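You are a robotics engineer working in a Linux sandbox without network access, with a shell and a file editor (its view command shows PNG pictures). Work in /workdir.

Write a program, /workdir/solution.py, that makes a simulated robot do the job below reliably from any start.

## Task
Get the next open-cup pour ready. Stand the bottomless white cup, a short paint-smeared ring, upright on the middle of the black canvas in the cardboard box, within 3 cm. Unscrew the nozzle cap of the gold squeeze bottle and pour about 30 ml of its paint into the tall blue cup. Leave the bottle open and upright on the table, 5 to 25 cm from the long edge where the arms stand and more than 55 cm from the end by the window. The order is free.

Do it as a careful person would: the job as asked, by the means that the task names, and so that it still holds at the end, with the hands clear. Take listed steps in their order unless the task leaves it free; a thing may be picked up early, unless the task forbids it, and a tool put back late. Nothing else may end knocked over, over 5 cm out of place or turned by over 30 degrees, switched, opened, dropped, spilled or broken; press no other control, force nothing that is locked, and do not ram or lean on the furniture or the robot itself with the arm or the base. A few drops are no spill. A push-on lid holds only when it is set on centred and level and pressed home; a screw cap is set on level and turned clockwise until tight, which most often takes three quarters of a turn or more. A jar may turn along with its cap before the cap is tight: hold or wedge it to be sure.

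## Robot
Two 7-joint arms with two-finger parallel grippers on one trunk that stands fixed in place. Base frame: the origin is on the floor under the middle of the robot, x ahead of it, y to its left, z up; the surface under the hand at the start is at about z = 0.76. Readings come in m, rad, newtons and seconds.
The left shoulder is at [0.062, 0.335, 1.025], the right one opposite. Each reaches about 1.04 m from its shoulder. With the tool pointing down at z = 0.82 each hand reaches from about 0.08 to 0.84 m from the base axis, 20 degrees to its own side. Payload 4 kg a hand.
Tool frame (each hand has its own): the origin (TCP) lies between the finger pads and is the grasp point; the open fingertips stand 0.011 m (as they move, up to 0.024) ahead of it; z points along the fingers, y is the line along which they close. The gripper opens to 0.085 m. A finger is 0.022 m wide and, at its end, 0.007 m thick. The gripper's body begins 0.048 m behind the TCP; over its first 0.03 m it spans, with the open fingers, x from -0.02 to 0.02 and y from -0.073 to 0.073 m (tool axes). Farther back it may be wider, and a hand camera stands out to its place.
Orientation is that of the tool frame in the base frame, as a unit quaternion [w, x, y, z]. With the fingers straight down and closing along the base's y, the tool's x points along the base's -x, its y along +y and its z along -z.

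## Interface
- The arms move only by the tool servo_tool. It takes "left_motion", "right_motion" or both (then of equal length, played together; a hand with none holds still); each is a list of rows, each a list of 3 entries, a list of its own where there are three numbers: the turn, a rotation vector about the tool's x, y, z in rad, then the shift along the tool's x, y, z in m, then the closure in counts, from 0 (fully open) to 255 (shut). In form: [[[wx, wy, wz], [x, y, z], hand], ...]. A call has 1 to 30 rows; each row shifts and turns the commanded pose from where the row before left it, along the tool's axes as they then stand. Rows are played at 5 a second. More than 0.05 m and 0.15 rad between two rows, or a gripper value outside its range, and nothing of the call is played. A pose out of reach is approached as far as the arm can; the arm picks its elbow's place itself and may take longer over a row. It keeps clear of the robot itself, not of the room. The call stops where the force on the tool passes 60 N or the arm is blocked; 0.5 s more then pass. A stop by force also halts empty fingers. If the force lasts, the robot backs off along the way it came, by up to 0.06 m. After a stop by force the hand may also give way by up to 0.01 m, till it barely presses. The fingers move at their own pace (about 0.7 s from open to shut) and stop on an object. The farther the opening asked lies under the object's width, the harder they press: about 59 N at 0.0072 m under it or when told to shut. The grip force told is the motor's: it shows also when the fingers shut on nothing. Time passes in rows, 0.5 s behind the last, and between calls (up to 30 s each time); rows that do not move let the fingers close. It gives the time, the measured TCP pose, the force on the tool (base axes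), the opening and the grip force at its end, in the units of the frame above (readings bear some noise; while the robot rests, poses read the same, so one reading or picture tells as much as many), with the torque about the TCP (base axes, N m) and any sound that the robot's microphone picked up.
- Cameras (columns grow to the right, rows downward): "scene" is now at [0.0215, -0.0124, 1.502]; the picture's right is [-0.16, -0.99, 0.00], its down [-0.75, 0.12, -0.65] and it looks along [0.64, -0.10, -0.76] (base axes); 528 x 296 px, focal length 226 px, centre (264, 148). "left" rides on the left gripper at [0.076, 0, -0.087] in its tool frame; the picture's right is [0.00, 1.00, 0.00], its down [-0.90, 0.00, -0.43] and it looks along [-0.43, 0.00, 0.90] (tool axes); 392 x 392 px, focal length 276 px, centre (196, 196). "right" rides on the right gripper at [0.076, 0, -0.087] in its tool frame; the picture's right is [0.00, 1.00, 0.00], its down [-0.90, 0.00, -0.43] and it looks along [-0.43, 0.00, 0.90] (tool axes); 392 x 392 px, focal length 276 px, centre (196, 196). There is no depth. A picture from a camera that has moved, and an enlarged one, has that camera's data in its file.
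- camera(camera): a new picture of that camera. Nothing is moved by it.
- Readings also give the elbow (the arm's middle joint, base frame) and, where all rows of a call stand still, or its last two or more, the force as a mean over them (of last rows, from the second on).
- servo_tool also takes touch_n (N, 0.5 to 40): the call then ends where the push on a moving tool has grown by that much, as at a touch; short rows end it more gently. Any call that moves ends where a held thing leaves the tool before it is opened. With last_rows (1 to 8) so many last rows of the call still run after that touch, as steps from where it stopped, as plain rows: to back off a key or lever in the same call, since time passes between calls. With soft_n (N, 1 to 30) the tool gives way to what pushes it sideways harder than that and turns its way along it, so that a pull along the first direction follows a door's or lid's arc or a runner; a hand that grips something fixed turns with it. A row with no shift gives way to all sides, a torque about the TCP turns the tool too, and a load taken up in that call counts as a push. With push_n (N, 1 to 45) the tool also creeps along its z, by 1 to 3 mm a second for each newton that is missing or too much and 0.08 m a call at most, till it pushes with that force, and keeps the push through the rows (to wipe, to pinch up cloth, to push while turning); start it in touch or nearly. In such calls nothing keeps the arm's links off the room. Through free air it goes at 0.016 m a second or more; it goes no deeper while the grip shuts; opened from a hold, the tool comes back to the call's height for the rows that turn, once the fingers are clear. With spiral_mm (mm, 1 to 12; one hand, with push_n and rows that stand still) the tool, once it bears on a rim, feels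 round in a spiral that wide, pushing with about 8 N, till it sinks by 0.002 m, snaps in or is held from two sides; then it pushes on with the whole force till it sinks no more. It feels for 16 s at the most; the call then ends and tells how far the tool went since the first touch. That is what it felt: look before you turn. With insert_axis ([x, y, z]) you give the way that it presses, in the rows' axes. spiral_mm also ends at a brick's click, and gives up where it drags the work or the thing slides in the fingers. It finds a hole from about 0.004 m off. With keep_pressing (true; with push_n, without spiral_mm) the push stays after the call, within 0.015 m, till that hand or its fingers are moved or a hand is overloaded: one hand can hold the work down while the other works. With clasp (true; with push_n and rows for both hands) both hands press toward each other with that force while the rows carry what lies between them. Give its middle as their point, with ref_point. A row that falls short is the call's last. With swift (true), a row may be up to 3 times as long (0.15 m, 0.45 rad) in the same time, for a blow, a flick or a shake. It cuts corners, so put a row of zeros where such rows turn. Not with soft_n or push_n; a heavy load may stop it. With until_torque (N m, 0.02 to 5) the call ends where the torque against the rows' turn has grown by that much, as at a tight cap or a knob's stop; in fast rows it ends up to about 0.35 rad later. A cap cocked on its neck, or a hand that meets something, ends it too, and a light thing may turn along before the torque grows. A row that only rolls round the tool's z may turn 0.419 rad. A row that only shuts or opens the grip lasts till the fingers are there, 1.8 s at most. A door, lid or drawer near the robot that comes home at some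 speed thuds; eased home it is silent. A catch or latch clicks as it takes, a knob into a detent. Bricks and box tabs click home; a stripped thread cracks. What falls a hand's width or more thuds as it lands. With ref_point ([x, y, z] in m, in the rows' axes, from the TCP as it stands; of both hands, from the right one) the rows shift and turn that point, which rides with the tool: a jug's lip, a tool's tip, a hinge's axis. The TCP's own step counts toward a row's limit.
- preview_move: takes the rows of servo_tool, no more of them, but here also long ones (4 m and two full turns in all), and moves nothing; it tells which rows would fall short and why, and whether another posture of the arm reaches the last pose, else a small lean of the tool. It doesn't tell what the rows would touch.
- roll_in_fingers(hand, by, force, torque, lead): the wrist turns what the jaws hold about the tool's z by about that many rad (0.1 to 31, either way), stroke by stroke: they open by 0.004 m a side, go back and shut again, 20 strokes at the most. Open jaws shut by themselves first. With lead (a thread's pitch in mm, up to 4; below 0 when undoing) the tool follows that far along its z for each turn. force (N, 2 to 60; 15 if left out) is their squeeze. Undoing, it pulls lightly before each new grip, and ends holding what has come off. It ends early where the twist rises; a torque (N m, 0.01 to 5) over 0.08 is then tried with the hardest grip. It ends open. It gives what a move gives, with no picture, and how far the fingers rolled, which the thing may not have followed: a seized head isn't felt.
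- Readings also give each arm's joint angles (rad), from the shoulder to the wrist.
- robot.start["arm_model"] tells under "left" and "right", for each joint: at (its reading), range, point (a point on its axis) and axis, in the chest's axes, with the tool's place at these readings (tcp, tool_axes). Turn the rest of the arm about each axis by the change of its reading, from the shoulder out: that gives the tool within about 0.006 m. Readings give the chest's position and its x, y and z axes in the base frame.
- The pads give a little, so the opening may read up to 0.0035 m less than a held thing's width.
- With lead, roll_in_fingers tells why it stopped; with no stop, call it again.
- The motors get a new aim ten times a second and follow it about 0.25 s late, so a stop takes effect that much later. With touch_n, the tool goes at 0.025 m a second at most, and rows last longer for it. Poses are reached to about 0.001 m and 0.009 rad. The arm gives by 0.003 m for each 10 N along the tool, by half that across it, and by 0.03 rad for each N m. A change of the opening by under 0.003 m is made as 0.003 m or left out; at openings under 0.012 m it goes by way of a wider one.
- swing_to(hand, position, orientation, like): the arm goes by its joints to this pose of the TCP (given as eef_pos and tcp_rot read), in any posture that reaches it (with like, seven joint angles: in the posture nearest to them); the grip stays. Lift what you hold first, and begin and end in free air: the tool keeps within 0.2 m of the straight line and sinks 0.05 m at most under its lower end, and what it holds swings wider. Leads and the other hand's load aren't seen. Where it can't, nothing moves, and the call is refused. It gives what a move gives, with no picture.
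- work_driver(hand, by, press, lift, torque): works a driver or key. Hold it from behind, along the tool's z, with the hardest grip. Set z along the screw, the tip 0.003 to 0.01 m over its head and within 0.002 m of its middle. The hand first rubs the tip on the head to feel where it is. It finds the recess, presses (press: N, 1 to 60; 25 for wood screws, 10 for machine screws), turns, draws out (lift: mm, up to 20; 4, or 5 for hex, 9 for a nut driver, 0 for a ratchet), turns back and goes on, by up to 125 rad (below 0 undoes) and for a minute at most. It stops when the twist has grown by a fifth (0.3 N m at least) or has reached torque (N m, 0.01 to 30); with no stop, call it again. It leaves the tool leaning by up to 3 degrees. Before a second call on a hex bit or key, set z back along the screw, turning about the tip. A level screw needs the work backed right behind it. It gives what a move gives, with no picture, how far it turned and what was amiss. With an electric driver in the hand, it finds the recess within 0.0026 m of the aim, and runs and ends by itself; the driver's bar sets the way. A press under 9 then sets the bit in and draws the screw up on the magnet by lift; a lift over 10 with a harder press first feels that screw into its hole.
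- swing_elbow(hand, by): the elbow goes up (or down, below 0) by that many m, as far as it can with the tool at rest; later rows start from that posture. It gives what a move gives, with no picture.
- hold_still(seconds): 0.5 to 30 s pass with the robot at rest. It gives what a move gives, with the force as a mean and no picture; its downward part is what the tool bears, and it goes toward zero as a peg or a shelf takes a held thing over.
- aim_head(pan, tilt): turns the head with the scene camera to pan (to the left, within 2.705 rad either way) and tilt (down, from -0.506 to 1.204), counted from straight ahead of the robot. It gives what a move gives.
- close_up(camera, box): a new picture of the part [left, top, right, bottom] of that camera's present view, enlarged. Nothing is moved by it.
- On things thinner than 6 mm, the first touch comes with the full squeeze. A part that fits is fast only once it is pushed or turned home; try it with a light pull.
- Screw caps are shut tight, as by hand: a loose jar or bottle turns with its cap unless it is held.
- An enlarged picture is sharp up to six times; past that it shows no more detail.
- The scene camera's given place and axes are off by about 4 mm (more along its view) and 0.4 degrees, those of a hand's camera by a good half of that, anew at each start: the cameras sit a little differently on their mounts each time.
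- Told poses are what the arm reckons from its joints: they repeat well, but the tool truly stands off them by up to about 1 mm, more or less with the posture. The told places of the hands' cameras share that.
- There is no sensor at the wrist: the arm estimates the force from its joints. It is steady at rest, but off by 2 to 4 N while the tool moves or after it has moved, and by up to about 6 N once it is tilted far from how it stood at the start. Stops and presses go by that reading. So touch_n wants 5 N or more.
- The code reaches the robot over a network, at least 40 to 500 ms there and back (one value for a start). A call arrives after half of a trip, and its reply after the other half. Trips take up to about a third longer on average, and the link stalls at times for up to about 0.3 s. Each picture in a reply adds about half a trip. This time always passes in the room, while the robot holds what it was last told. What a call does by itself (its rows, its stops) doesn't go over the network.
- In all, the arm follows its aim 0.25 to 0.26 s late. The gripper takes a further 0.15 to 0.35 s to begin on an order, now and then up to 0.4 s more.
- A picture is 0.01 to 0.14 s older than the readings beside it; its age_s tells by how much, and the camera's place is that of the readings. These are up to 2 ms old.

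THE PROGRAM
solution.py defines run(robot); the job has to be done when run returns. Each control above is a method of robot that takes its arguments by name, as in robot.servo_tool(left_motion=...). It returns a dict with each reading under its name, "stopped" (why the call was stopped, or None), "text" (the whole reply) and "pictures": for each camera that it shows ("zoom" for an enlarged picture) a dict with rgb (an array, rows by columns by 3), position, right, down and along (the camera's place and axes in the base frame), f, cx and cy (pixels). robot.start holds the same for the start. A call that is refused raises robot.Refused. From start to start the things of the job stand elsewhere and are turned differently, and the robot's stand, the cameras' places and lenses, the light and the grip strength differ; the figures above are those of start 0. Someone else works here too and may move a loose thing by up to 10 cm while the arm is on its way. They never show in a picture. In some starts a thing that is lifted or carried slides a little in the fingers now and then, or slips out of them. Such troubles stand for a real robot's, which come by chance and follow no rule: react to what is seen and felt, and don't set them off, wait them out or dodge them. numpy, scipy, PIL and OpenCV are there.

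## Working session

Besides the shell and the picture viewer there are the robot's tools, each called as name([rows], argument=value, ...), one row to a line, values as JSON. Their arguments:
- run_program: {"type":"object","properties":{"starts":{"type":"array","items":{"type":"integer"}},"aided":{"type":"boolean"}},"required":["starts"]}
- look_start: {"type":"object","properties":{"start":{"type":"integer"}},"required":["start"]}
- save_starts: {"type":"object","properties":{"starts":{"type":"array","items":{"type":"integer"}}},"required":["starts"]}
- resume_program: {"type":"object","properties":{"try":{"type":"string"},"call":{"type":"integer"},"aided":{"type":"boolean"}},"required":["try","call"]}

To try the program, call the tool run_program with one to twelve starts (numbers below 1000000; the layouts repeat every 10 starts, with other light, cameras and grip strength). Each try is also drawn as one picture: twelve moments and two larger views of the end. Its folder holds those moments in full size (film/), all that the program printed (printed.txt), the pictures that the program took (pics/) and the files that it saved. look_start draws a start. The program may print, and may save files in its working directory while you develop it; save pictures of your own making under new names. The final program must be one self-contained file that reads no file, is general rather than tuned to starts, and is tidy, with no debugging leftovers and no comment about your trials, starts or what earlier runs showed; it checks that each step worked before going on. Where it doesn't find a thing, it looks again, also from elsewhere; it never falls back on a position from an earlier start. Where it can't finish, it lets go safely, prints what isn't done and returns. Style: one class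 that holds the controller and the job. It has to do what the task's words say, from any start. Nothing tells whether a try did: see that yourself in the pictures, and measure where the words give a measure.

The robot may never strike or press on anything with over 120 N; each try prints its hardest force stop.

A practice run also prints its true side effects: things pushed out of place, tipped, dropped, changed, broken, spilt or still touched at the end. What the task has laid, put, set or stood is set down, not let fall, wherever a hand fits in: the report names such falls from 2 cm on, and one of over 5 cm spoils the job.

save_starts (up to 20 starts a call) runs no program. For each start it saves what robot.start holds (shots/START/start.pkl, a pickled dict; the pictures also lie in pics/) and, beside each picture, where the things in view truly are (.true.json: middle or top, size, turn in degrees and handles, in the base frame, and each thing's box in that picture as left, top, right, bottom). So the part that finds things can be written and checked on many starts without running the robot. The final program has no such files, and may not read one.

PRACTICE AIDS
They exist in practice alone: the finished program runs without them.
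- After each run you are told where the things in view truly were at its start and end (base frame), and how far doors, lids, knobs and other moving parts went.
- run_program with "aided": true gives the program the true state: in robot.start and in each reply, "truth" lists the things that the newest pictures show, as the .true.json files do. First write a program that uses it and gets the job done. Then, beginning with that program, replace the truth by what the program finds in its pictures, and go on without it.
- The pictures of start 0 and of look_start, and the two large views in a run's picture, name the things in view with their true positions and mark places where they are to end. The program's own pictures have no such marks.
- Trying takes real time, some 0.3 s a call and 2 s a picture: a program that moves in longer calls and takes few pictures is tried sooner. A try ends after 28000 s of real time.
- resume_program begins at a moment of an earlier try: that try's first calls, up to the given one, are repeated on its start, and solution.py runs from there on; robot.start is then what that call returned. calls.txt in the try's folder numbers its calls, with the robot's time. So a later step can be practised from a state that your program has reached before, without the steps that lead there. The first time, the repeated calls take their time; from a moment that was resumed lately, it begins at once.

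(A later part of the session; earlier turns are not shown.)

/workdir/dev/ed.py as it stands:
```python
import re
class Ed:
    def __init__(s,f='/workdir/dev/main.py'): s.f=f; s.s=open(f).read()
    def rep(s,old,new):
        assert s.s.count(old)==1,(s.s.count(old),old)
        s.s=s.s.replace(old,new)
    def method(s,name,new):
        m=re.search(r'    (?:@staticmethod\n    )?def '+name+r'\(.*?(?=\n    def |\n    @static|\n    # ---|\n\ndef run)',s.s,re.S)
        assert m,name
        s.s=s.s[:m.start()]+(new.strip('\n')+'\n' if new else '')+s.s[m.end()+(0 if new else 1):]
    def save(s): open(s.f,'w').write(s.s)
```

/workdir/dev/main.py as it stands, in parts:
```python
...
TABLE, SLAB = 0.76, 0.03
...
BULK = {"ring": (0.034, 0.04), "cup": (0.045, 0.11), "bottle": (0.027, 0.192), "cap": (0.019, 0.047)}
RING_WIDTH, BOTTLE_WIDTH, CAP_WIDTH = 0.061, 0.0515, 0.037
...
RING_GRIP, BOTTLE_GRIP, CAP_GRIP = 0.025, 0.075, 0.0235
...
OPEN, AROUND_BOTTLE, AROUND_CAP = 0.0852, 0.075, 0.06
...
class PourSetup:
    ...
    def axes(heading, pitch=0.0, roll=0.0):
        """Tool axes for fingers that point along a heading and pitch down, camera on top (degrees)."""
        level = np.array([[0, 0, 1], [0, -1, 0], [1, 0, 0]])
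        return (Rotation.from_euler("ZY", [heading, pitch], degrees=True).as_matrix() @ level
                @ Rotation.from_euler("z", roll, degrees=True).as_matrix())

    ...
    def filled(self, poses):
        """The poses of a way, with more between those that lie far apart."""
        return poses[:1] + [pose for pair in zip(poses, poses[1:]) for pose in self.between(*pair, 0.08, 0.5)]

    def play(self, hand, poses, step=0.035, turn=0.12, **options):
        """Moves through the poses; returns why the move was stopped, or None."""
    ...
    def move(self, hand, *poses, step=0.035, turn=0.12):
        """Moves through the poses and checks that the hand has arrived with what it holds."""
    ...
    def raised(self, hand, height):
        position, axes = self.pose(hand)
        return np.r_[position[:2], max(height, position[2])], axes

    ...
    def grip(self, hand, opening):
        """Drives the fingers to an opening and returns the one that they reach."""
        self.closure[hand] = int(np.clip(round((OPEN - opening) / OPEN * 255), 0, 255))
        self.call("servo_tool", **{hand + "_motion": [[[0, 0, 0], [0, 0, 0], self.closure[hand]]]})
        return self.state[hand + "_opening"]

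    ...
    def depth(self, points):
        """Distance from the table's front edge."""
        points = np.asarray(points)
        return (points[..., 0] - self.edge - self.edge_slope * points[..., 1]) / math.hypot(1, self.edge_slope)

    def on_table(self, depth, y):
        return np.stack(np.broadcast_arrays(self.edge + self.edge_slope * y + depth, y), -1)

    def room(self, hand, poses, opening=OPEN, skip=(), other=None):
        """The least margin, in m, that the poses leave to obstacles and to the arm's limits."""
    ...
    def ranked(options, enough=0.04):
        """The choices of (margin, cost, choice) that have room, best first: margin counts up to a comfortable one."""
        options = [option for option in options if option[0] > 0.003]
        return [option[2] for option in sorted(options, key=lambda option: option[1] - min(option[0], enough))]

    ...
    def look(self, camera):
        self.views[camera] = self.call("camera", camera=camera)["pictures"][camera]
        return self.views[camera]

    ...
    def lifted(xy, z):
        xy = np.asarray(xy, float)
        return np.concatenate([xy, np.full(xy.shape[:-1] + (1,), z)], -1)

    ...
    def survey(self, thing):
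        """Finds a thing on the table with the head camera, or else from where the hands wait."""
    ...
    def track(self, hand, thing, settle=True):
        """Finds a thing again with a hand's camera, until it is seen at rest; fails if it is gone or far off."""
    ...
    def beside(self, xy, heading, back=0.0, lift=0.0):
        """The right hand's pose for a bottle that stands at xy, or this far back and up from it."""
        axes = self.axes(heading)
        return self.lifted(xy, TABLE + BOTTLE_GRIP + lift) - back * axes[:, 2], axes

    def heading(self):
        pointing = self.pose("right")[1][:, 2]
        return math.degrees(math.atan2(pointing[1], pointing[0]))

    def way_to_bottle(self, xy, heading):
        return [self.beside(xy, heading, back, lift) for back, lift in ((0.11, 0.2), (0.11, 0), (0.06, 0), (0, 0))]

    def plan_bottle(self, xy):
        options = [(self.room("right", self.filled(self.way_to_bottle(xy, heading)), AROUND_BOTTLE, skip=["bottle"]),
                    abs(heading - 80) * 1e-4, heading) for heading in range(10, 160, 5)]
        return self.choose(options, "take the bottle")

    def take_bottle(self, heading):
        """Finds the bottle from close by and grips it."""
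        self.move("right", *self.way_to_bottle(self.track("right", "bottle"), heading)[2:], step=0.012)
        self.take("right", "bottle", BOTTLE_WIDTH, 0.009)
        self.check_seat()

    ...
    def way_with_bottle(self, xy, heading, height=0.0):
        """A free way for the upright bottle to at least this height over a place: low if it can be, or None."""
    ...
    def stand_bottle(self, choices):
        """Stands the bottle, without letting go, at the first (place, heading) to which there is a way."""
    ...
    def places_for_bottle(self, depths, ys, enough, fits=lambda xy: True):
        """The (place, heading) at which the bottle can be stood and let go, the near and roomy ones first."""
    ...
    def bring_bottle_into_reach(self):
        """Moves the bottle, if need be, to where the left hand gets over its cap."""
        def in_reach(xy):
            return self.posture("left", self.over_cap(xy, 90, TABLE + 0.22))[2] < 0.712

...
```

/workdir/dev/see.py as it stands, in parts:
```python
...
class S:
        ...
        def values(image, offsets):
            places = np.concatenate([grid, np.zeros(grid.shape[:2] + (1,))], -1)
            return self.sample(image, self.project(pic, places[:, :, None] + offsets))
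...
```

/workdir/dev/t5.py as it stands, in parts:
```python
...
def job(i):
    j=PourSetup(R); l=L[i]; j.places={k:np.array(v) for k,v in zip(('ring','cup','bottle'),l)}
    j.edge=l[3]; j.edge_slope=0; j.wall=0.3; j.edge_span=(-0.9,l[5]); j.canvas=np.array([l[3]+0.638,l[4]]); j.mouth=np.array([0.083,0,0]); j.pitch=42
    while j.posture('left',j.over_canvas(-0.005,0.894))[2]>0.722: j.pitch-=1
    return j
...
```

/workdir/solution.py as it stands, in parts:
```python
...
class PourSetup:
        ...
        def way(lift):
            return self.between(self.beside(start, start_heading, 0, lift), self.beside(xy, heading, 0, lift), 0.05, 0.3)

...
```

```bash
cd /workdir/dev; cat > wrap.py <<'E'


import pickle, traceback, time
np.set_printoptions(precision=4, suppress=True, linewidth=220)
NAMES = {'ring': 'bottomless plastic cup', 'cup': 'blue rinsing cup', 'bottle': 'gold paint bottle', 'cap': 'gold paint bottle nozzle cap', 'canvas': 'wet black canvas'}


class Dev(PourSetup):
    n = 0
    truth = {}
    log = None

    def say(self, *a):
        if self.log is None: Dev.log = open('log.txt', 'w')
        print(*a, file=self.log, flush=True)

    def call(self, control, **k):
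        who = [f.name for f in traceback.extract_stack()[:-1] if f.name not in ('call', 'run', 'play', '<module>', 'attempt', '_run_code', '_run_module_as_main')][-3:]
        self.n += 1
        try:
            r = super().call(control, **k)
        except RuntimeError as e:
            self.say(self.n, who, 'REFUSED', e); raise
        for t in r.get('truth') or []:
            old = self.truth.get(t['name'])
            if old and t['name'] in NAMES.values() and (np.linalg.norm(np.subtract(old['centre'], t['centre'])) > 0.003 or abs(old['tilt'] - t['tilt']) > 2):
                self.say('      MOVED', t['name'], old['centre'], '->', t['centre'], 'tilt', t['tilt'])
            self.truth[t['name']] = t
        hand = k.get('hand') or ('left' if 'left_motion' in k else 'right' if 'right_motion' in k else None)
        head = f"{self.n} {self.state['clock']} {'>'.join(who)} {control}"
        if hand:
            s = self.state
            self.say(head, hand, s[hand + '_eef_pos'], 'q', np.round(s[hand + '_joint angles'], 2), 'el', s[hand + '_elbow'][2], 'F', s[hand + '_force'], 'op', s[hand + '_opening'], s[hand + '_grip_force'], (r['stopped'] or '')[:150], r['text'][-110:].replace('\n', '|') if control == 'roll_in_fingers' else '')
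        else:
            self.say(head, k)
        for line in r.get('text', '').split('\n'):
            if 'thud' in line or 'sound' in line or 'heard' in line: self.say('      SOUND', line[:200])
        for c, p in r.get('pictures', {}).items():
            p = dict(p); p['rgb'] = cv2.imencode('.png', p['rgb'][:, :, ::-1])[1]
            pickle.dump({'pic': p, 'who': who, 'cam': k.get('camera'), 'zoom': c == 'zoom', 's': {a: b for a, b in self.state.items() if a not in ('pictures', 'text')}, 'truth': dict(self.truth), 'places': dict(self.places)}, open(f'p{self.n:03d}.pkl', 'wb'))
        return r

    def true(self, thing):
        t = self.truth.get(NAMES[thing]); return None if t is None else np.array(t['centre'])

    def spot(self, picture, thing, grid, *a, **k):
        xy = super().spot(picture, thing, grid, *a, **k); t = self.true(thing)
        self.say('    spot', thing, xy, getattr(self, 'last_share', ''), 'err', None if xy is None or t is None else (xy - t[:2]) * 1000, 'true', t)
        return xy

    def choose(self, options, what, *a):
        c = super().choose(options, what, *a)
        self.say('    choose', what, [(round(o[0], 3), round(o[1], 3)) for o in options if o[2] is c][:1], c if not what.startswith('put the') else c[0][0], 'of', sum(o[0] > 0.003 for o in options))
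        return c

    def plan_pour(self):
        c = super().plan_pour(); self.say('    pour plan', c[:3]); return c

    def check_seat(self):
        try: super().check_seat()
        finally: self.say('    seat', np.array(self.last_share), self.capped)

    def find_table(self, p):
        r = super().find_table(p); self.say('    table', r, round(self.edge or 0, 3), self.edge_slope and round(self.edge_slope, 3), np.array(self.edge_span), self.wall); return r

    def find_canvas(self, p, g, reach):
        xy = super().find_canvas(p, g, reach); t = self.true('canvas')
        self.say('    canvas', xy, np.array(self.last_share), 'err', None if xy is None or t is None else (xy - t[:2]) * 1000); return xy

    def stream(self, plan, tilt):
        if MODE == 'dry':
            self.gauge = lambda xy: 30.0
            return tilt
        return super().stream(plan, tilt)

    def dump(self):
        xy = self.survey('cup')
        h = self.choose([(self.room('right', self.filled(self.way_to_bottle(xy, h)), OPEN, skip=['cup']), abs(h - 80) * 1e-4, h) for h in range(10, 160, 5)], 'dump')
        aloft, far = self.way_to_bottle(xy, h)[:2]
        self.grip('right', OPEN)
        self.move('right', (self.lifted(aloft[0][:2], 1.1), aloft[1]), aloft, self.beside(xy, h, 0.13, -0.02))
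        xy = self.true('cup')[:2]
        self.move('right', self.beside(xy, h, 0.08, -0.02), self.beside(xy, h, 0, -0.02), step=0.015)
        self.grip('right', 0.068)
        self.move('right', self.beside(xy, h, 0, 0.06))
        sign = max((1, -1), key=lambda s: self.room('right', [(self.beside(xy, h, 0, 0.06)[0], self.axes(h, 0, s * 135))], OPEN, skip=['cup']))
        self.play('right', [(self.beside(xy, h, 0, 0.06)[0], self.axes(h, 0, sign * t)) for t in (70, 140)], turn=0.14)
        self.call('hold_still', seconds=7)
        self.look('scene')


def run(robot):
    d = Dev(robot)
    try:
        d.run()
        if MODE == 'dump': d.dump()
    except Exception:
        d.say(traceback.format_exc()); print(traceback.format_exc()[-600:])
E
cat > build.sh <<'E'
#!/bin/bash
cd /workdir/dev; (cat main.py wrap.py; echo "MODE = '$1'") > ../solution.py; python -c "import ast;ast.parse(open('../solution.py').read())"
E
chmod +x build.sh; ./build.sh dry
cat > t12.py <<'E'
# offline planning of the bottle's carries for all layouts
from t5 import *
import pickle
from scipy.spatial.transform import Rotation
class J(PourSetup):
    def pose(s,h): return s.at
    def glance(s,*a): pass
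    def carry_bottle(s,way): s.at=way[-1]; s.way=way
    def set_down(s,h,g,sl): s.at=g
    def regrip(s): pass
rng=np.random.default_rng(int(sys.argv[1]))
def moved(j,thing):
    while 1:
        a=rng.uniform(0,6.28); xy=j.places[thing]+rng.uniform(0.05,0.1)*np.array([np.cos(a),np.sin(a)]); r=BULK[thing][0]
        if r<j.depth(xy)<0.3-r-0.01 and xy[1]<j.edge_span[1]-r and all(np.linalg.norm(xy-v)>r+BULK[k][0]+0.01 for k,v in j.places.items() if k!=thing):
            j.places[thing]=xy; return
def desc(j):
    w=j.way; j.way=None
    return '-' if w is None else '%s h%.0f lift%.2f n%d m%.0f'%(w[-1][0][:2],j.heading(),w[-1][0][2]-0.835,len(w),1000*j.room('right',j.filled(w),BOTTLE_WIDTH))
for i in range(10):
  for n in range(int(sys.argv[2])):
    j=job(i); j.__class__=J; j.places.pop('ring'); j.way=None; out=[]
    if int(sys.argv[1]): moved(j,['cup','bottle'][n%2])
    try:
        xy=j.places['bottle']; h=j.plan_bottle(xy); j.places.pop('bottle'); j.at=j.beside(xy,h); out.append(f'{xy} h{h} cup{j.places["cup"]}')
        t0=time.time(); j.bring_bottle_into_reach(); out+=[desc(j),'t%.1f'%(time.time()-t0)]
        t0=time.time(); h,sg,b,way=j.plan_pour(); j.carry_bottle(way); out+=[(h,sg,b),desc(j),'t%.1f'%(time.time()-t0)]
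        t0=time.time(); j.stand_bottle(j.places_for_bottle((0.11,0.15,0.19),np.arange(-0.3,j.edge_span[1]-0.1,0.04),0.04)); out+=[desc(j),'t%.1f'%(time.time()-t0)]
    except RuntimeError as e: out+=['FAIL',e,j.places]
    print(i,*out)
E
python t12.py 0 1; python t12.py 1 2
```

```text
0 [ 0.437 -0.163] h80 cup[0.44  0.029] - t0.0 (100, 1, 100) [0.322 0.008] h100 lift0.14 n2 m50 t0.1 [ 0.43 -0.1 ] h90 lift0.14 n2 m41 t0.4
1 [ 0.447 -0.452] h70 cup[ 0.371 -0.135] [0.445 0.24 ] h45 lift0.14 n4 m26 t0.5 (110, 1, 110) [ 0.259 -0.176] h110 lift0.14 n4 m5 t0.1 [ 0.43 -0.26] h90 lift0.14 n2 m34 t0.4
2 [ 0.458 -0.101] h80 cup[0.322 0.12 ] - t0.0 (90, -1, 90) [0.442 0.12 ] h90 lift0.14 n2 m49 t0.1 [0.43 0.02] h90 lift0.03 n2 m27 t0.4
3 [ 0.362 -0.232] h80 cup[0.388 0.067] - t0.0 (110, 1, 110) [0.276 0.026] h110 lift0.14 n2 m46 t0.1 [ 0.43 -0.06] h90 lift0.14 n2 m37 t0.4
4 [ 0.404 -0.318] h80 cup[ 0.38  -0.013] [ 0.46 -0.16] h75 lift0.03 n2 m86 t0.4 (90, -1, 90) [ 0.499 -0.013] h90 lift0.14 n2 m47 t0.1 [ 0.48 -0.1 ] h90 lift0.03 n2 m27 t0.4
5 [ 0.413 -0.493] h65 cup[ 0.359 -0.11 ] [ 0.36 -0.24] h75 lift0.03 n2 m55 t0.5 (110, 1, 110) [ 0.247 -0.151] h110 lift0.14 n2 m42 t0.1 [ 0.38 -0.26] h90 lift0.03 n4 m23 t0.4
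6 [ 0.341 -0.166] h80 cup[0.261 0.194] - t0.0 (90, -1, 90) [0.381 0.194] h90 lift0.14 n4 m22 t0.1 [0.38 0.14] h90 lift0.03 n2 m27 t0.4
7 [0.503 0.001] h65 cup[0.33  0.336] [ 0.445 -0.08 ] h75 lift0.03 n2 m23 t0.5 (90, 1, 90) [0.211 0.336] h90 lift0.14 n4 m45 t0.1 [0.43 0.26] h90 lift0.14 n2 m18 t0.4
8 [ 0.356 -0.217] h80 cup[ 0.315 -0.016] - t0.0 (120, 1, 120) [ 0.212 -0.076] h120 lift0.14 n2 m50 t0.1 [ 0.38 -0.14] h90 lift0.14 n2 m38 t0.4
9 [ 0.33  -0.369] h80 cup[ 0.456 -0.128] [ 0.36 -0.24] h75 lift0.03 n2 m73 t0.5 (90, 1, 90) [ 0.337 -0.128] h90 lift0.14 n2 m44 t0.1 [ 0.38 -0.22] h90 lift0.03 n2 m21 t0.4
0 [ 0.437 -0.163] h80 cup[0.343 0.022] - t0.0 (80, -1, 80) [0.46  0.001] h80 lift0.14 n2 m47 t0.1 [ 0.47 -0.02] h75 lift0.03 n2 m27 t0.4
0 [ 0.497 -0.086] h65 cup[0.44  0.029] [ 0.445 -0.12 ] h75 lift0.03 n2 m29 t0.5 (100, 1, 100) [0.322 0.008] h100 lift0.14 n2 m40 t0.1 [ 0.43 -0.1 ] h90 lift0.14 n2 m41 t0.4
1 [ 0.447 -0.452] h70 cup[ 0.344 -0.069] [ 0.445 -0.2  ] h75 lift0.03 n2 m78 t0.5 (80, -1, 80) [ 0.462 -0.09 ] h80 lift0.14 n2 m45 t0.1 [ 0.43 -0.18] h75 lift0.03 n2 m27 t0.4
1 [ 0.48  -0.514] h60 cup[ 0.371 -0.135] [0.445 0.24 ] h45 lift0.14 n4 m32 t0.5 (110, 1, 110) [ 0.259 -0.176] h110 lift0.14 n4 m5 t0.1 [ 0.43 -0.26] h90 lift0.14 n2 m34 t0.4
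2 [ 0.458 -0.101] h80 cup[0.369 0.172] - t0.0 (100, 1, 100) [0.251 0.152] h100 lift0.14 n2 m43 t0.1 [0.43 0.06] h90 lift0.14 n2 m27 t0.4
2 [ 0.476 -0.041] h75 cup[0.322 0.12 ] - t0.0 (90, -1, 90) [0.442 0.12 ] h90 lift0.14 n2 m36 t0.1 [0.43 0.02] h90 lift0.03 n2 m27 t0.4
3 [ 0.362 -0.232] h80 cup[0.388 0.003] - t0.0 (110, 1, 110) [ 0.276 -0.038] h110 lift0.14 n2 m54 t0.1 [ 0.43 -0.14] h90 lift0.14 n2 m40 t0.4
3 [ 0.446 -0.253] h80 cup[0.388 0.067] [ 0.445 -0.2  ] h75 lift0.03 n2 m73 t0.4 (110, 1, 110) [0.276 0.026] h110 lift0.14 n2 m57 t0.1 [ 0.43 -0.06] h90 lift0.14 n2 m37 t0.4
4 [ 0.404 -0.318] h80 cup[0.432 0.07 ] [ 0.46 -0.16] h75 lift0.03 n2 m109 t0.4 (100, 1, 100) [0.315 0.05 ] h100 lift0.14 n2 m48 t0.1 [ 0.48 -0.06] h90 lift0.14 n2 m32 t0.4
4 [ 0.478 -0.299] h80 cup[ 0.38  -0.013] [ 0.495 -0.16 ] h75 lift0.03 n2 m79 t0.4 (90, -1, 90) [ 0.499 -0.013] h90 lift0.14 n2 m47 t0.1 [ 0.48 -0.1 ] h90 lift0.03 n2 m27 t0.4
5 [ 0.413 -0.493] h65 cup[ 0.308 -0.097] [ 0.36 -0.24] h75 lift0.03 n2 m63 t0.5 (120, 1, 120) [ 0.204 -0.156] h120 lift0.14 n2 m42 t0.1 [ 0.38 -0.22] h90 lift0.14 n2 m37 t0.3
5 [ 0.354 -0.565] h50 cup[ 0.359 -0.11 ] [ 0.36 -0.24] h75 lift0.03 n2 m55 t0.5 (110, 1, 110) [ 0.247 -0.151] h110 lift0.14 n2 m42 t0.1 [ 0.38 -0.26] h90 lift0.03 n4 m23 t0.3
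6 [ 0.341 -0.166] h80 cup[0.301 0.13 ] - t0.0 (120, 1, 120) [0.198 0.07 ] h120 lift0.14 n2 m17 t0.1 [ 0.38 -0.14] h90 lift0.03 n2 m27 t0.4
6 [ 0.395 -0.093] h80 cup[0.261 0.194] - t0.0 (90, -1, 90) [0.381 0.194] h90 lift0.14 n2 m40 t0.1 [0.38 0.14] h90 lift0.03 n2 m27 t0.4
7 [0.503 0.001] h65 cup[0.362 0.42 ] [ 0.445 -0.08 ] h75 lift0.03 n2 m23 t0.5 (90, 1, 90) [0.243 0.42 ] h90 lift0.14 n2 m37 t0.1 [0.43 0.3 ] h90 lift0.14 n2 m23 t0.4
7 [0.523 0.051] h15 cup[0.33  0.336] [0.445 0.16 ] h75 lift0.03 n2 m16 t0.5 (90, 1, 90) [0.211 0.336] h90 lift0.14 n2 m26 t0.1 [0.43 0.26] h90 lift0.14 n2 m18 t0.3
8 [ 0.356 -0.217] h80 cup[ 0.372 -0.09 ] - t0.0 (110, 1, 110) [ 0.26 -0.13] h110 lift0.14 n2 m45 t0.0 [ 0.38 -0.22] h90 lift0.03 n4 m25 t0.3
8 [ 0.408 -0.269] h80 cup[ 0.315 -0.016] [ 0.36 -0.24] h75 lift0.03 n2 m60 t0.3 (120, 1, 120) [ 0.212 -0.076] h120 lift0.14 n2 m46 t0.0 [ 0.38 -0.14] h90 lift0.14 n2 m38 t0.3
9 [ 0.33  -0.369] h80 cup[ 0.448 -0.078] [ 0.36 -0.24] h75 lift0.03 n2 m78 t0.4 (90, 1, 90) [ 0.329 -0.078] h90 lift0.14 n2 m29 t0.0 [ 0.38 -0.18] h90 lift0.03 n2 m20 t0.3
9 [ 0.277 -0.437] h70 cup[ 0.456 -0.128] [ 0.36 -0.24] h75 lift0.03 n2 m73 t0.4 (90, 1, 90) [ 0.337 -0.128] h90 lift0.14 n2 m44 t0.0 [ 0.38 -0.22] h90 lift0.03 n2 m21 t0.3
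```

```bash
cd /workdir/dev; python - <<'E'
from ed import Ed
e=Ed()
e.rep('''        self.views = {}
''','''        self.views, self.head_error = {}, np.zeros(3)
''')
e.method('look','''
    def picture(self, control, camera, **arguments):
        picture = self.call(control, camera=camera, **arguments)["pictures"]["zoom" if arguments else camera]
        return {**picture, "position": picture["position"] - self.head_error * (camera == "scene")}

    def look(self, camera):
        self.views[camera] = self.picture("camera", camera)
        return self.views[camera]
''')
e.rep('''        box = [int(value) for value in (*corner, *(corner + extent))]
        return self.call("close_up", camera=camera, box=box)["pictures"]["zoom"]
''','''        return self.picture("close_up", camera, box=[int(value) for value in (*corner, *(corner + extent))])

    def trim_head(self, error):
        """Takes out the error by which the head camera misplaced a thing that a hand has then found."""
        if np.linalg.norm(error) < 0.025:
            self.head_error[:2] += error
            self.edge -= error[0]
            self.places["cup"] = self.places["cup"] - error
''')
e.rep('''                self.stand_bottle([(self.pose("right")[0][:2], self.heading())])
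                self.regrip()
''','''                self.stand_bottle()
                self.regrip()
''')
e.rep('''        self.take_bottle(heading)

    def leave_standing''','''        self.take_bottle(heading)
        self.trim_head(xy - self.pose("right")[0][:2])

    def leave_standing''')
e.rep('''        self.move("right", way[0], step=0.02)
''','''        self.move("right", self.raised("right", TABLE + BOTTLE_GRIP + 0.03), step=0.01)
        self.move("right", way[0], step=0.02)
''')
e.method('stand_bottle','''
    def stand_bottle(self, fits=lambda xy: True):
        """Stands the bottle, without letting go, at a near and roomy place of its strip that fits."""
        self.glance("cup")
        here, first = self.pose("right")[0][:2], self.heading()
        ys = np.arange(max(self.edge_span[0] + 0.6, -0.5), self.edge_span[1] - 0.1, 0.03)
        options = []
        for xy in filter(fits, (self.on_table(depth, y) for depth in (0.09, 0.12, 0.15, 0.18, 0.21) for y in ys)):
            for heading in range(30, 140, 15):
                holding = self.room("right", [self.beside(xy, heading, 0, lift) for lift in (0, 0.135)], BOTTLE_WIDTH)
                leaving = self.room("right", [self.beside(xy, heading, back, lift)
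                                              for back, lift in ((0, 0), (0.06, 0), (0.06, 0.2))], AROUND_BOTTLE)
                cost = 0.05 * np.linalg.norm(xy - here) + 3e-5 * abs(heading - first) + 0.05 * abs(self.depth(xy) - 0.15)
                options.append((min(holding, leaving), cost, (xy, heading)))
        for xy, heading in self.ranked(options, 0.035)[:40]:
            way = self.way_with_bottle(xy, heading)
            if way:
                self.carry_bottle(way)
                self.set_down("right", self.beside(xy, heading), max(self.slide, 0.0) + 0.012)
                return
        raise RuntimeError("there is no way to a place for the bottle")
''')
e.method('places_for_bottle','')
e.rep('''        if in_reach(position[:2]) and position[2] < TABLE + BOTTLE_GRIP + 0.005 and self.depth(position) < self.wall - 0.09:
            return
        self.glance("cup")
        self.stand_bottle(self.places_for_bottle(np.arange(0.06, 0.21, 0.035), np.arange(-0.32, 0.25, 0.04), 0.05, in_reach))
        self.regrip()
''','''        if not in_reach(position[:2]) or position[2] > TABLE + BOTTLE_GRIP + 0.005 or self.depth(position) > self.wall - 0.07:
            self.stand_bottle(in_reach)
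            self.regrip()
''')
e.rep('''        self.glance("cup")
        ys = np.arange(max(self.edge_span[0] + 0.6, -0.5), self.edge_span[1] - 0.1, 0.04)
        self.stand_bottle(self.places_for_bottle((0.11, 0.15, 0.19), ys, 0.04))
''','''        self.stand_bottle()
''')
e.rep('if not 0.07 < self.depth(self.track("right", "bottle")) < 0.23:','if not 0.065 < self.depth(self.track("right", "bottle")) < 0.235:')
e.save()
E
sed -i 's/j.stand_bottle(j.places_for_bottle.*0.04)); out/j.stand_bottle(); out/' t12.py; python t12.py 0 1; python t12.py 2 4 | awk '/FAIL| m[0-9] /'
```

```text
0 [ 0.437 -0.163] h80 cup[0.44  0.029] - t0.0 (100, 1, 100) [0.322 0.008] h100 lift0.14 n2 m50 t0.1 [ 0.43 -0.09] h90 lift0.14 n2 m38 t0.9
1 [ 0.447 -0.452] h70 cup[ 0.371 -0.135] [ 0.37 -0.24] h75 lift0.03 n2 m30 t0.6 (110, 1, 110) [ 0.259 -0.176] h110 lift0.14 n2 m35 t0.1 [ 0.43 -0.24] h90 lift0.14 n2 m31 t0.7
2 [ 0.458 -0.101] h80 cup[0.322 0.12 ] - t0.0 (90, -1, 90) [0.442 0.12 ] h90 lift0.14 n2 m49 t0.1 [0.46 0.09] h90 lift0.03 n2 m27 t0.8
3 [ 0.362 -0.232] h80 cup[0.388 0.067] - t0.0 (110, 1, 110) [0.276 0.026] h110 lift0.14 n2 m46 t0.1 [ 0.43 -0.06] h90 lift0.14 n2 m37 t0.8
4 [ 0.404 -0.318] h80 cup[ 0.38  -0.013] [ 0.42 -0.21] h75 lift0.03 n2 m100 t0.7 (90, -1, 90) [ 0.499 -0.013] h90 lift0.14 n2 m47 t0.1 [ 0.51 -0.06] h90 lift0.03 n2 m27 t0.8
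5 [ 0.413 -0.493] h65 cup[ 0.359 -0.11 ] [ 0.38 -0.24] h75 lift0.03 n2 m57 t1.0 (110, 1, 110) [ 0.247 -0.151] h110 lift0.14 n2 m39 t0.1 [ 0.38 -0.24] h90 lift0.14 n2 m41 t1.1
6 [ 0.341 -0.166] h80 cup[0.261 0.194] - t0.0 (90, -1, 90) [0.381 0.194] h90 lift0.14 n4 m22 t0.1 [0.41 0.21] h90 lift0.03 n2 m27 t1.3
7 [0.503 0.001] h65 cup[0.33  0.336] - t0.0 (90, 1, 90) [0.211 0.336] h90 lift0.14 n2 m11 t0.1 [0.43 0.24] h90 lift0.14 n2 m18 t1.4
8 [ 0.356 -0.217] h80 cup[ 0.315 -0.016] - t0.0 (120, 1, 120) [ 0.212 -0.076] h120 lift0.14 n2 m50 t0.1 [ 0.38 -0.12] h90 lift0.14 n2 m34 t1.2
9 [ 0.33  -0.369] h80 cup[ 0.456 -0.128] [ 0.38 -0.24] h75 lift0.03 n2 m60 t1.5 (90, 1, 90) [ 0.337 -0.128] h90 lift0.14 n2 m45 t0.1 [ 0.32 -0.15] h90 lift0.03 n2 m27 t1.4
```

```bash
cd /workdir/dev; ./build.sh dry
```

```text
(no output)
```

run_program(starts=[30,31,32,33,34,35,36,37,38,39], aided=true)

```text
start 30: the program ran to its end; ended at 209 s after 101 calls; force stops 0; side effects: none; picture: runs/012_start30/film.png
truly, at the start (base frame, m): bottomless plastic cup middle [0.386, 0.329, 0.779], turned -85.0 degrees; wet black canvas middle [0.918, 0.047, 0.827], turned -48.0 degrees; gold paint bottle middle [0.437, -0.163, 0.839], turned 24.0 degrees; blue rinsing cup middle [0.44, 0.029, 0.815], turned -139.0 degrees; table front edge top [0.405, -0.15, 0.76], turned -90.0 degrees; gold paint bottle nozzle cap middle [0.437, -0.163, 0.928], turned 24.0 degrees
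truly, at the end (base frame, m): bottomless plastic cup middle [0.915, 0.049, 0.868], turned -43.0 degrees; wet black canvas middle [0.918, 0.047, 0.827], turned -48.0 degrees; gold paint bottle middle [0.424, -0.1, 0.839], turned 36.0 degrees; blue rinsing cup middle [0.44, 0.029, 0.815], turned -139.0 degrees; table front edge top [0.405, -0.15, 0.76], turned -90.0 degrees; black paint bottle nozzle cap middle [0.7, -0.502, 0.978], turned -105.0 degrees; black paint bottle middle [0.7, -0.502, 0.864], turned -105.0 degrees; white mixing cup middle [0.65, -0.61, 0.808], turned -90.0 degrees
truly, parts that move: paint spinner turns from 0 (shut) to 360 (open) degrees: -0 at the start, -0 to 0.1 on the way, 0.1 at the end
The blue cup holds about 30 ml.
The job is done.

start 31: the program ran to its end; ended at 284 s after 160 calls; force stops 0; side effects: none; picture: runs/012_start31/film.png
truly, at the start (base frame, m): bottomless plastic cup middle [0.442, 0.029, 0.779], turned 128.0 degrees; wet black canvas middle [0.917, -0.053, 0.827], turned -48.0 degrees; gold paint bottle middle [0.447, -0.452, 0.839], turned 21.0 degrees; blue rinsing cup middle [0.371, -0.135, 0.815], turned 165.0 degrees; table front edge top [0.405, -0.25, 0.76], turned -90.0 degrees; gold paint bottle nozzle cap middle [0.447, -0.452, 0.928], turned 21.0 degrees; black paint bottle nozzle cap middle [0.7, -0.609, 0.978], turned -105.0 degrees; black paint bottle middle [0.7, -0.609, 0.864], turned -105.0 degrees
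truly, at the end (base frame, m): bottomless plastic cup middle [0.429, 0.015, 0.779], turned 109.0 degrees; wet black canvas middle [0.917, -0.053, 0.827], turned -48.0 degrees; gold paint bottle middle [0.424, -0.261, 0.839], turned 45.0 degrees; blue rinsing cup middle [0.371, -0.135, 0.815], turned 165.0 degrees; table front edge top [0.405, -0.25, 0.76], turned -90.0 degrees; black paint bottle nozzle cap middle [0.7, -0.609, 0.978], turned -105.0 degrees; black paint bottle middle [0.7, -0.609, 0.864], turned -105.0 degrees
place_ring: the fingers missed the ring
place_ring: the ring was not found
place_ring: the fingers missed the ring
place_ring: the ring is no longer where it was
The blue cup holds about 30 ml.
Not done: standing the ring on the canvas.

start 32: the program ran to its end; ended at 215 s after 120 calls; force stops 0; side effects: none; picture: runs/012_start32/film.png
truly, at the start (base frame, m): bottomless plastic cup middle [0.467, 0.422, 0.779], turned -177.0 degrees; wet black canvas middle [0.917, -0.003, 0.827], turned -48.0 degrees; gold paint bottle middle [0.458, -0.101, 0.839], turned 74.0 degrees; blue rinsing cup middle [0.322, 0.12, 0.815], turned -85.0 degrees; table front edge top [0.405, -0.2, 0.76], turned -90.0 degrees; gold paint bottle nozzle cap middle [0.458, -0.101, 0.928], turned 74.0 degrees
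truly, at the end (base frame, m): bottomless plastic cup middle [0.913, -0.002, 0.868], turned -165.0 degrees; wet black canvas middle [0.918, -0.003, 0.827], turned -48.0 degrees; gold paint bottle middle [0.456, 0.08, 0.839], turned 74.0 degrees; blue rinsing cup middle [0.322, 0.12, 0.815], turned -85.0 degrees; table front edge top [0.405, -0.2, 0.76], turned -90.0 degrees; black paint bottle nozzle cap middle [0.7, -0.457, 0.978], turned -105.0 degrees; black paint bottle middle [0.7, -0.457, 0.864], turned -105.0 degrees; gold paint bottle nozzle cap middle [0.416, 0.279, 0.783], turned 32.0 degrees
truly, parts that move: paint spinner turns from 0 (shut) to 360 (open) degrees: -0 at the start, -0 to 0.1 on the way, 0.1 at the end
place_ring: the left hand did not get where it should (stopped in row 4 (left hand): the held thing left the tool; the commanded pose is now the measured one)
The blue cup holds about 30 ml.
The job is done.

start 33: the program ran to its end; ended at 244 s after 126 calls; force stops 0; side effects: open cup tipped; open cup was dropped, not set down; picture: runs/012_start33/film.png
truly, at the start (base frame, m): bottomless plastic cup middle [0.384, 0.336, 0.779], turned 76.0 degrees; wet black canvas middle [0.918, 0.047, 0.827], turned -48.0 degrees; gold paint bottle middle [0.362, -0.232, 0.839], turned 98.0 degrees; blue rinsing cup middle [0.388, 0.067, 0.815], turned 172.0 degrees; table front edge top [0.405, -0.15, 0.76], turned -90.0 degrees; gold paint bottle nozzle cap middle [0.362, -0.232, 0.928], turned 98.0 degrees; black paint bottle nozzle cap middle [0.661, -0.45, 0.978], turned -105.0 degrees; black paint bottle middle [0.661, -0.45, 0.864], turned -105.0 degrees
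truly, at the end (base frame, m): bottomless plastic cup middle [0.434, 0.18, 0.789], turned -116.0 degrees; wet black canvas middle [0.918, 0.047, 0.827], turned -48.0 degrees; gold paint bottle middle [0.458, -0.035, 0.839], turned 106.0 degrees; blue rinsing cup middle [0.388, 0.067, 0.815], turned 172.0 degrees; table front edge top [0.405, -0.15, 0.76], turned -90.0 degrees; black paint bottle nozzle cap middle [0.661, -0.45, 0.978], turned -105.0 degrees; black paint bottle middle [0.661, -0.45, 0.864], turned -105.0 degrees; white mixing cup middle [0.65, -0.61, 0.808], turned -90.0 degrees
place_ring: the ring slipped out of the fingers
place_ring: the ring was not found
place_ring: the ring was not found
place_ring: the ring was not found
The blue cup holds about 30 ml.
Not done: standing the ring on the canvas.

start 34: the program ran to its end; ended at 268 s after 111 calls; force stops 0; side effects: none; picture: runs/012_start34/film.png
truly, at the start (base frame, m): bottomless plastic cup middle [0.554, 0.163, 0.779], turned -152.0 degrees; wet black canvas middle [0.968, -0.003, 0.827], turned -48.0 degrees; gold paint bottle middle [0.404, -0.318, 0.839], turned -131.0 degrees; blue rinsing cup middle [0.38, -0.013, 0.815], turned -179.0 degrees; table front edge top [0.455, -0.2, 0.76], turned -90.0 degrees; gold paint bottle nozzle cap middle [0.404, -0.318, 0.928], turned -131.0 degrees
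truly, at the end (base frame, m): bottomless plastic cup middle [0.963, 0.001, 0.868], turned 178.0 degrees; wet black canvas middle [0.968, -0.003, 0.827], turned -48.0 degrees; gold paint bottle middle [0.509, -0.057, 0.839], turned -139.0 degrees; blue rinsing cup middle [0.38, -0.013, 0.815], turned -179.0 degrees; table front edge top [0.455, -0.2, 0.76], turned -90.0 degrees; black paint bottle nozzle cap middle [0.75, -0.448, 0.978], turned -105.0 degrees; black paint bottle middle [0.75, -0.448, 0.864], turned -105.0 degrees
truly, parts that move: paint spinner turns from 0 (shut) to 360 (open) degrees: -0 at the start, -0.1 to -0 on the way, -0.1 at the end
The blue cup holds about 30 ml.
The job is done.

start 35: the program ran to its end; ended at 278 s after 172 calls; force stops 0; side effects: none; picture: runs/012_start35/film.png
truly, at the start (base frame, m): bottomless plastic cup middle [0.288, 0.269, 0.779], turned -170.0 degrees; wet black canvas middle [0.867, -0.053, 0.827], turned -48.0 degrees; gold paint bottle middle [0.413, -0.493, 0.839], turned 146.0 degrees; blue rinsing cup middle [0.359, -0.11, 0.815], turned -48.0 degrees; table front edge top [0.355, -0.25, 0.76], turned -90.0 degrees; gold paint bottle nozzle cap middle [0.413, -0.493, 0.928], turned 146.0 degrees; black paint bottle nozzle cap middle [0.692, -0.55, 0.978], turned -105.0 degrees; cardboard splash box middle [0.847, -0.025, 0.871], turned -90.0 degrees; black paint bottle middle [0.692, -0.55, 0.864], turned -105.0 degrees; paint spinner middle [0.85, -0.05, 0.795], turned to -0.0 degrees (shut 0.0, open 360.0)
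truly, at the end (base frame, m): bottomless plastic cup middle [0.288, 0.269, 0.779], turned -170.0 degrees; wet black canvas middle [0.867, -0.053, 0.827], turned -48.0 degrees; gold paint bottle middle [0.371, -0.219, 0.839], turned 166.0 degrees; blue rinsing cup middle [0.359, -0.11, 0.815], turned -48.0 degrees; table front edge top [0.355, -0.25, 0.76], turned -90.0 degrees; black paint bottle nozzle cap middle [0.692, -0.55, 0.978], turned -105.0 degrees; black paint bottle middle [0.692, -0.55, 0.864], turned -105.0 degrees
truly, parts that move: paint spinner turns from 0 (shut) to 360 (open) degrees: -0 at the start, -0 to -0 on the way, -0 at the end
place_ring: the ring is no longer where it was
place_ring: the ring is no longer where it was
place_ring: the ring is no longer where it was
place_ring: the ring is no longer where it was
pour: the bottle has slid in the fingers
The blue cup holds about 30 ml.
Not done: standing the ring on the canvas.

start 36: the program ran to its end; ended at 269 s after 131 calls; force stops 0; side effects: open cup tipped; open cup was dropped, not set down; picture: runs/012_start36/film.png
truly, at the start (base frame, m): bottomless plastic cup middle [0.449, 0.114, 0.779], turned -105.0 degrees; wet black canvas middle [0.868, 0.047, 0.827], turned -48.0 degrees; gold paint bottle middle [0.341, -0.166, 0.839], turned 20.0 degrees; blue rinsing cup middle [0.261, 0.194, 0.815], turned 112.0 degrees; table front edge top [0.355, -0.15, 0.76], turned -90.0 degrees; gold paint bottle nozzle cap middle [0.341, -0.166, 0.928], turned 20.0 degrees; black paint bottle nozzle cap middle [0.65, -0.494, 0.978], turned -105.0 degrees
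truly, at the end (base frame, m): bottomless plastic cup middle [0.628, 0.046, 0.796], turned 131.0 degrees; wet black canvas middle [0.868, 0.047, 0.827], turned -48.0 degrees; gold paint bottle middle [0.409, 0.195, 0.839], turned 30.0 degrees; blue rinsing cup middle [0.261, 0.194, 0.815], turned 112.0 degrees; table front edge top [0.355, -0.15, 0.76], turned -90.0 degrees; black paint bottle nozzle cap middle [0.65, -0.494, 0.978], turned -105.0 degrees; black paint bottle middle [0.65, -0.494, 0.864], turned -105.0 degrees; gold paint bottle nozzle cap middle [0.372, 0.359, 0.783], turned -30.0 degrees; white mixing cup middle [0.6, -0.61, 0.808], turned -90.0 degrees
truly, parts that move: paint spinner turns from 0 (shut) to 360 (open) degrees: -0 at the start, -0 to -0 on the way, -0 at the end
place_ring: the ring slipped out of the fingers
place_ring: the ring was not found
place_ring: the ring was not found
place_ring: the ring was not found
The blue cup holds about 30 ml.
Not done: standing the ring on the canvas.

start 37: the program ran to its end; ended at 300 s after 117 calls; force stops 0; side effects: none; picture: runs/012_start37/film.png
truly, at the start (base frame, m): bottomless plastic cup middle [0.311, 0.228, 0.779], turned 114.0 degrees; wet black canvas middle [0.918, 0.047, 0.827], turned -48.0 degrees; gold paint bottle middle [0.503, 0.001, 0.839], turned 133.0 degrees; blue rinsing cup middle [0.33, 0.336, 0.815], turned 85.0 degrees; table front edge top [0.405, -0.15, 0.76], turned -90.0 degrees; gold paint bottle nozzle cap middle [0.503, 0.001, 0.928], turned 133.0 degrees
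truly, at the end (base frame, m): bottomless plastic cup middle [0.913, 0.05, 0.868], turned 27.0 degrees; wet black canvas middle [0.918, 0.047, 0.827], turned -48.0 degrees; gold paint bottle middle [0.456, 0.269, 0.839], turned 165.0 degrees; blue rinsing cup middle [0.33, 0.336, 0.815], turned 85.0 degrees; table front edge top [0.405, -0.15, 0.76], turned -90.0 degrees; black paint bottle nozzle cap middle [0.7, -0.36, 0.978], turned -105.0 degrees; black paint bottle middle [0.7, -0.36, 0.864], turned -105.0 degrees; white mixing cup middle [0.65, -0.61, 0.808], turned -90.0 degrees
truly, parts that move: paint spinner turns from 0 (shut) to 360 (open) degrees: -0 at the start, -0.1 to -0 on the way, -0.1 at the end
place_ring: the ring is no longer where it was
The blue cup holds about 30 ml.
The job is done.

start 38: the program ran to its end; ended at 286 s after 151 calls; force stops 0; side effects: none; picture: runs/012_start38/film.png
truly, at the start (base frame, m): bottomless plastic cup middle [0.406, 0.308, 0.779], turned 42.0 degrees; wet black canvas middle [0.867, -0.003, 0.827], turned -48.0 degrees; gold paint bottle middle [0.356, -0.217, 0.839], turned 89.0 degrees; blue rinsing cup middle [0.315, -0.016, 0.815], turned 110.0 degrees; table front edge top [0.355, -0.2, 0.76], turned -90.0 degrees; gold paint bottle nozzle cap middle [0.356, -0.217, 0.928], turned 89.0 degrees; black paint bottle nozzle cap middle [0.65, -0.531, 0.978], turned -105.0 degrees
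truly, at the end (base frame, m): bottomless plastic cup middle [0.845, 0.025, 0.868], turned 81.0 degrees; wet black canvas middle [0.867, -0.004, 0.827], turned -48.0 degrees; gold paint bottle middle [0.373, -0.135, 0.839], turned 105.0 degrees; blue rinsing cup middle [0.315, -0.016, 0.815], turned 110.0 degrees; table front edge top [0.355, -0.2, 0.76], turned -90.0 degrees; black paint bottle nozzle cap middle [0.65, -0.531, 0.978], turned -105.0 degrees; black paint bottle middle [0.65, -0.531, 0.864], turned -105.0 degrees; white mixing cup middle [0.6, -0.66, 0.808], turned -90.0 degrees
truly, parts that move: paint spinner turns from 0 (shut) to 360 (open) degrees: -0 at the start, -0.4 to -0 on the way, -0.4 at the end
place_ring: the ring stands off the middle of the canvas
place_ring: the ring is not seen upright on the canvas
place_ring: the ring was not found
place_ring: the ring was not found
The blue cup holds about 30 ml.
Not done: standing the ring on the canvas.

start 39: the program ran to its end; ended at 238 s after 113 calls; force stops 0; side effects: none; picture: runs/012_start39/film.png
truly, at the start (base frame, m): bottomless plastic cup middle [0.463, 0.165, 0.779], turned 156.0 degrees; wet black canvas middle [0.868, 0.047, 0.827], turned -48.0 degrees; gold paint bottle middle [0.33, -0.369, 0.839], turned 70.0 degrees; blue rinsing cup middle [0.456, -0.128, 0.815], turned -1.0 degrees; table front edge top [0.355, -0.15, 0.76], turned -90.0 degrees; black paint bottle nozzle cap middle [0.562, -0.45, 0.978], turned -105.0 degrees; gold paint bottle nozzle cap middle [0.33, -0.369, 0.928], turned 70.0 degrees; black paint bottle middle [0.562, -0.45, 0.864], turned -105.0 degrees; white mixing cup middle [0.6, -0.61, 0.808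], turned -90.0 degrees; turquoise paint bottle nozzle cap middle [0.802, -0.51, 0.928], turned -102.0 degrees
truly, at the end (base frame, m): bottomless plastic cup middle [0.87, 0.047, 0.868], turned 117.0 degrees; wet black canvas middle [0.868, 0.047, 0.827], turned -48.0 degrees; gold paint bottle middle [0.373, -0.221, 0.839], turned 76.0 degrees; blue rinsing cup middle [0.456, -0.128, 0.815], turned -1.0 degrees; table front edge top [0.355, -0.15, 0.76], turned -90.0 degrees; black paint bottle nozzle cap middle [0.562, -0.45, 0.978], turned -105.0 degrees; black paint bottle middle [0.562, -0.45, 0.864], turned -105.0 degrees; white mixing cup middle [0.6, -0.61, 0.808], turned -90.0 degrees; turquoise paint bottle nozzle cap middle [0.802, -0.51, 0.928], turned -102.0 degrees
truly, parts that move: paint spinner turns from 0 (shut) to 360 (open) degrees: -0 at the start, -0.1 to -0 on the way, -0.1 at the end
The blue cup holds about 30 ml.
The job is done.
```

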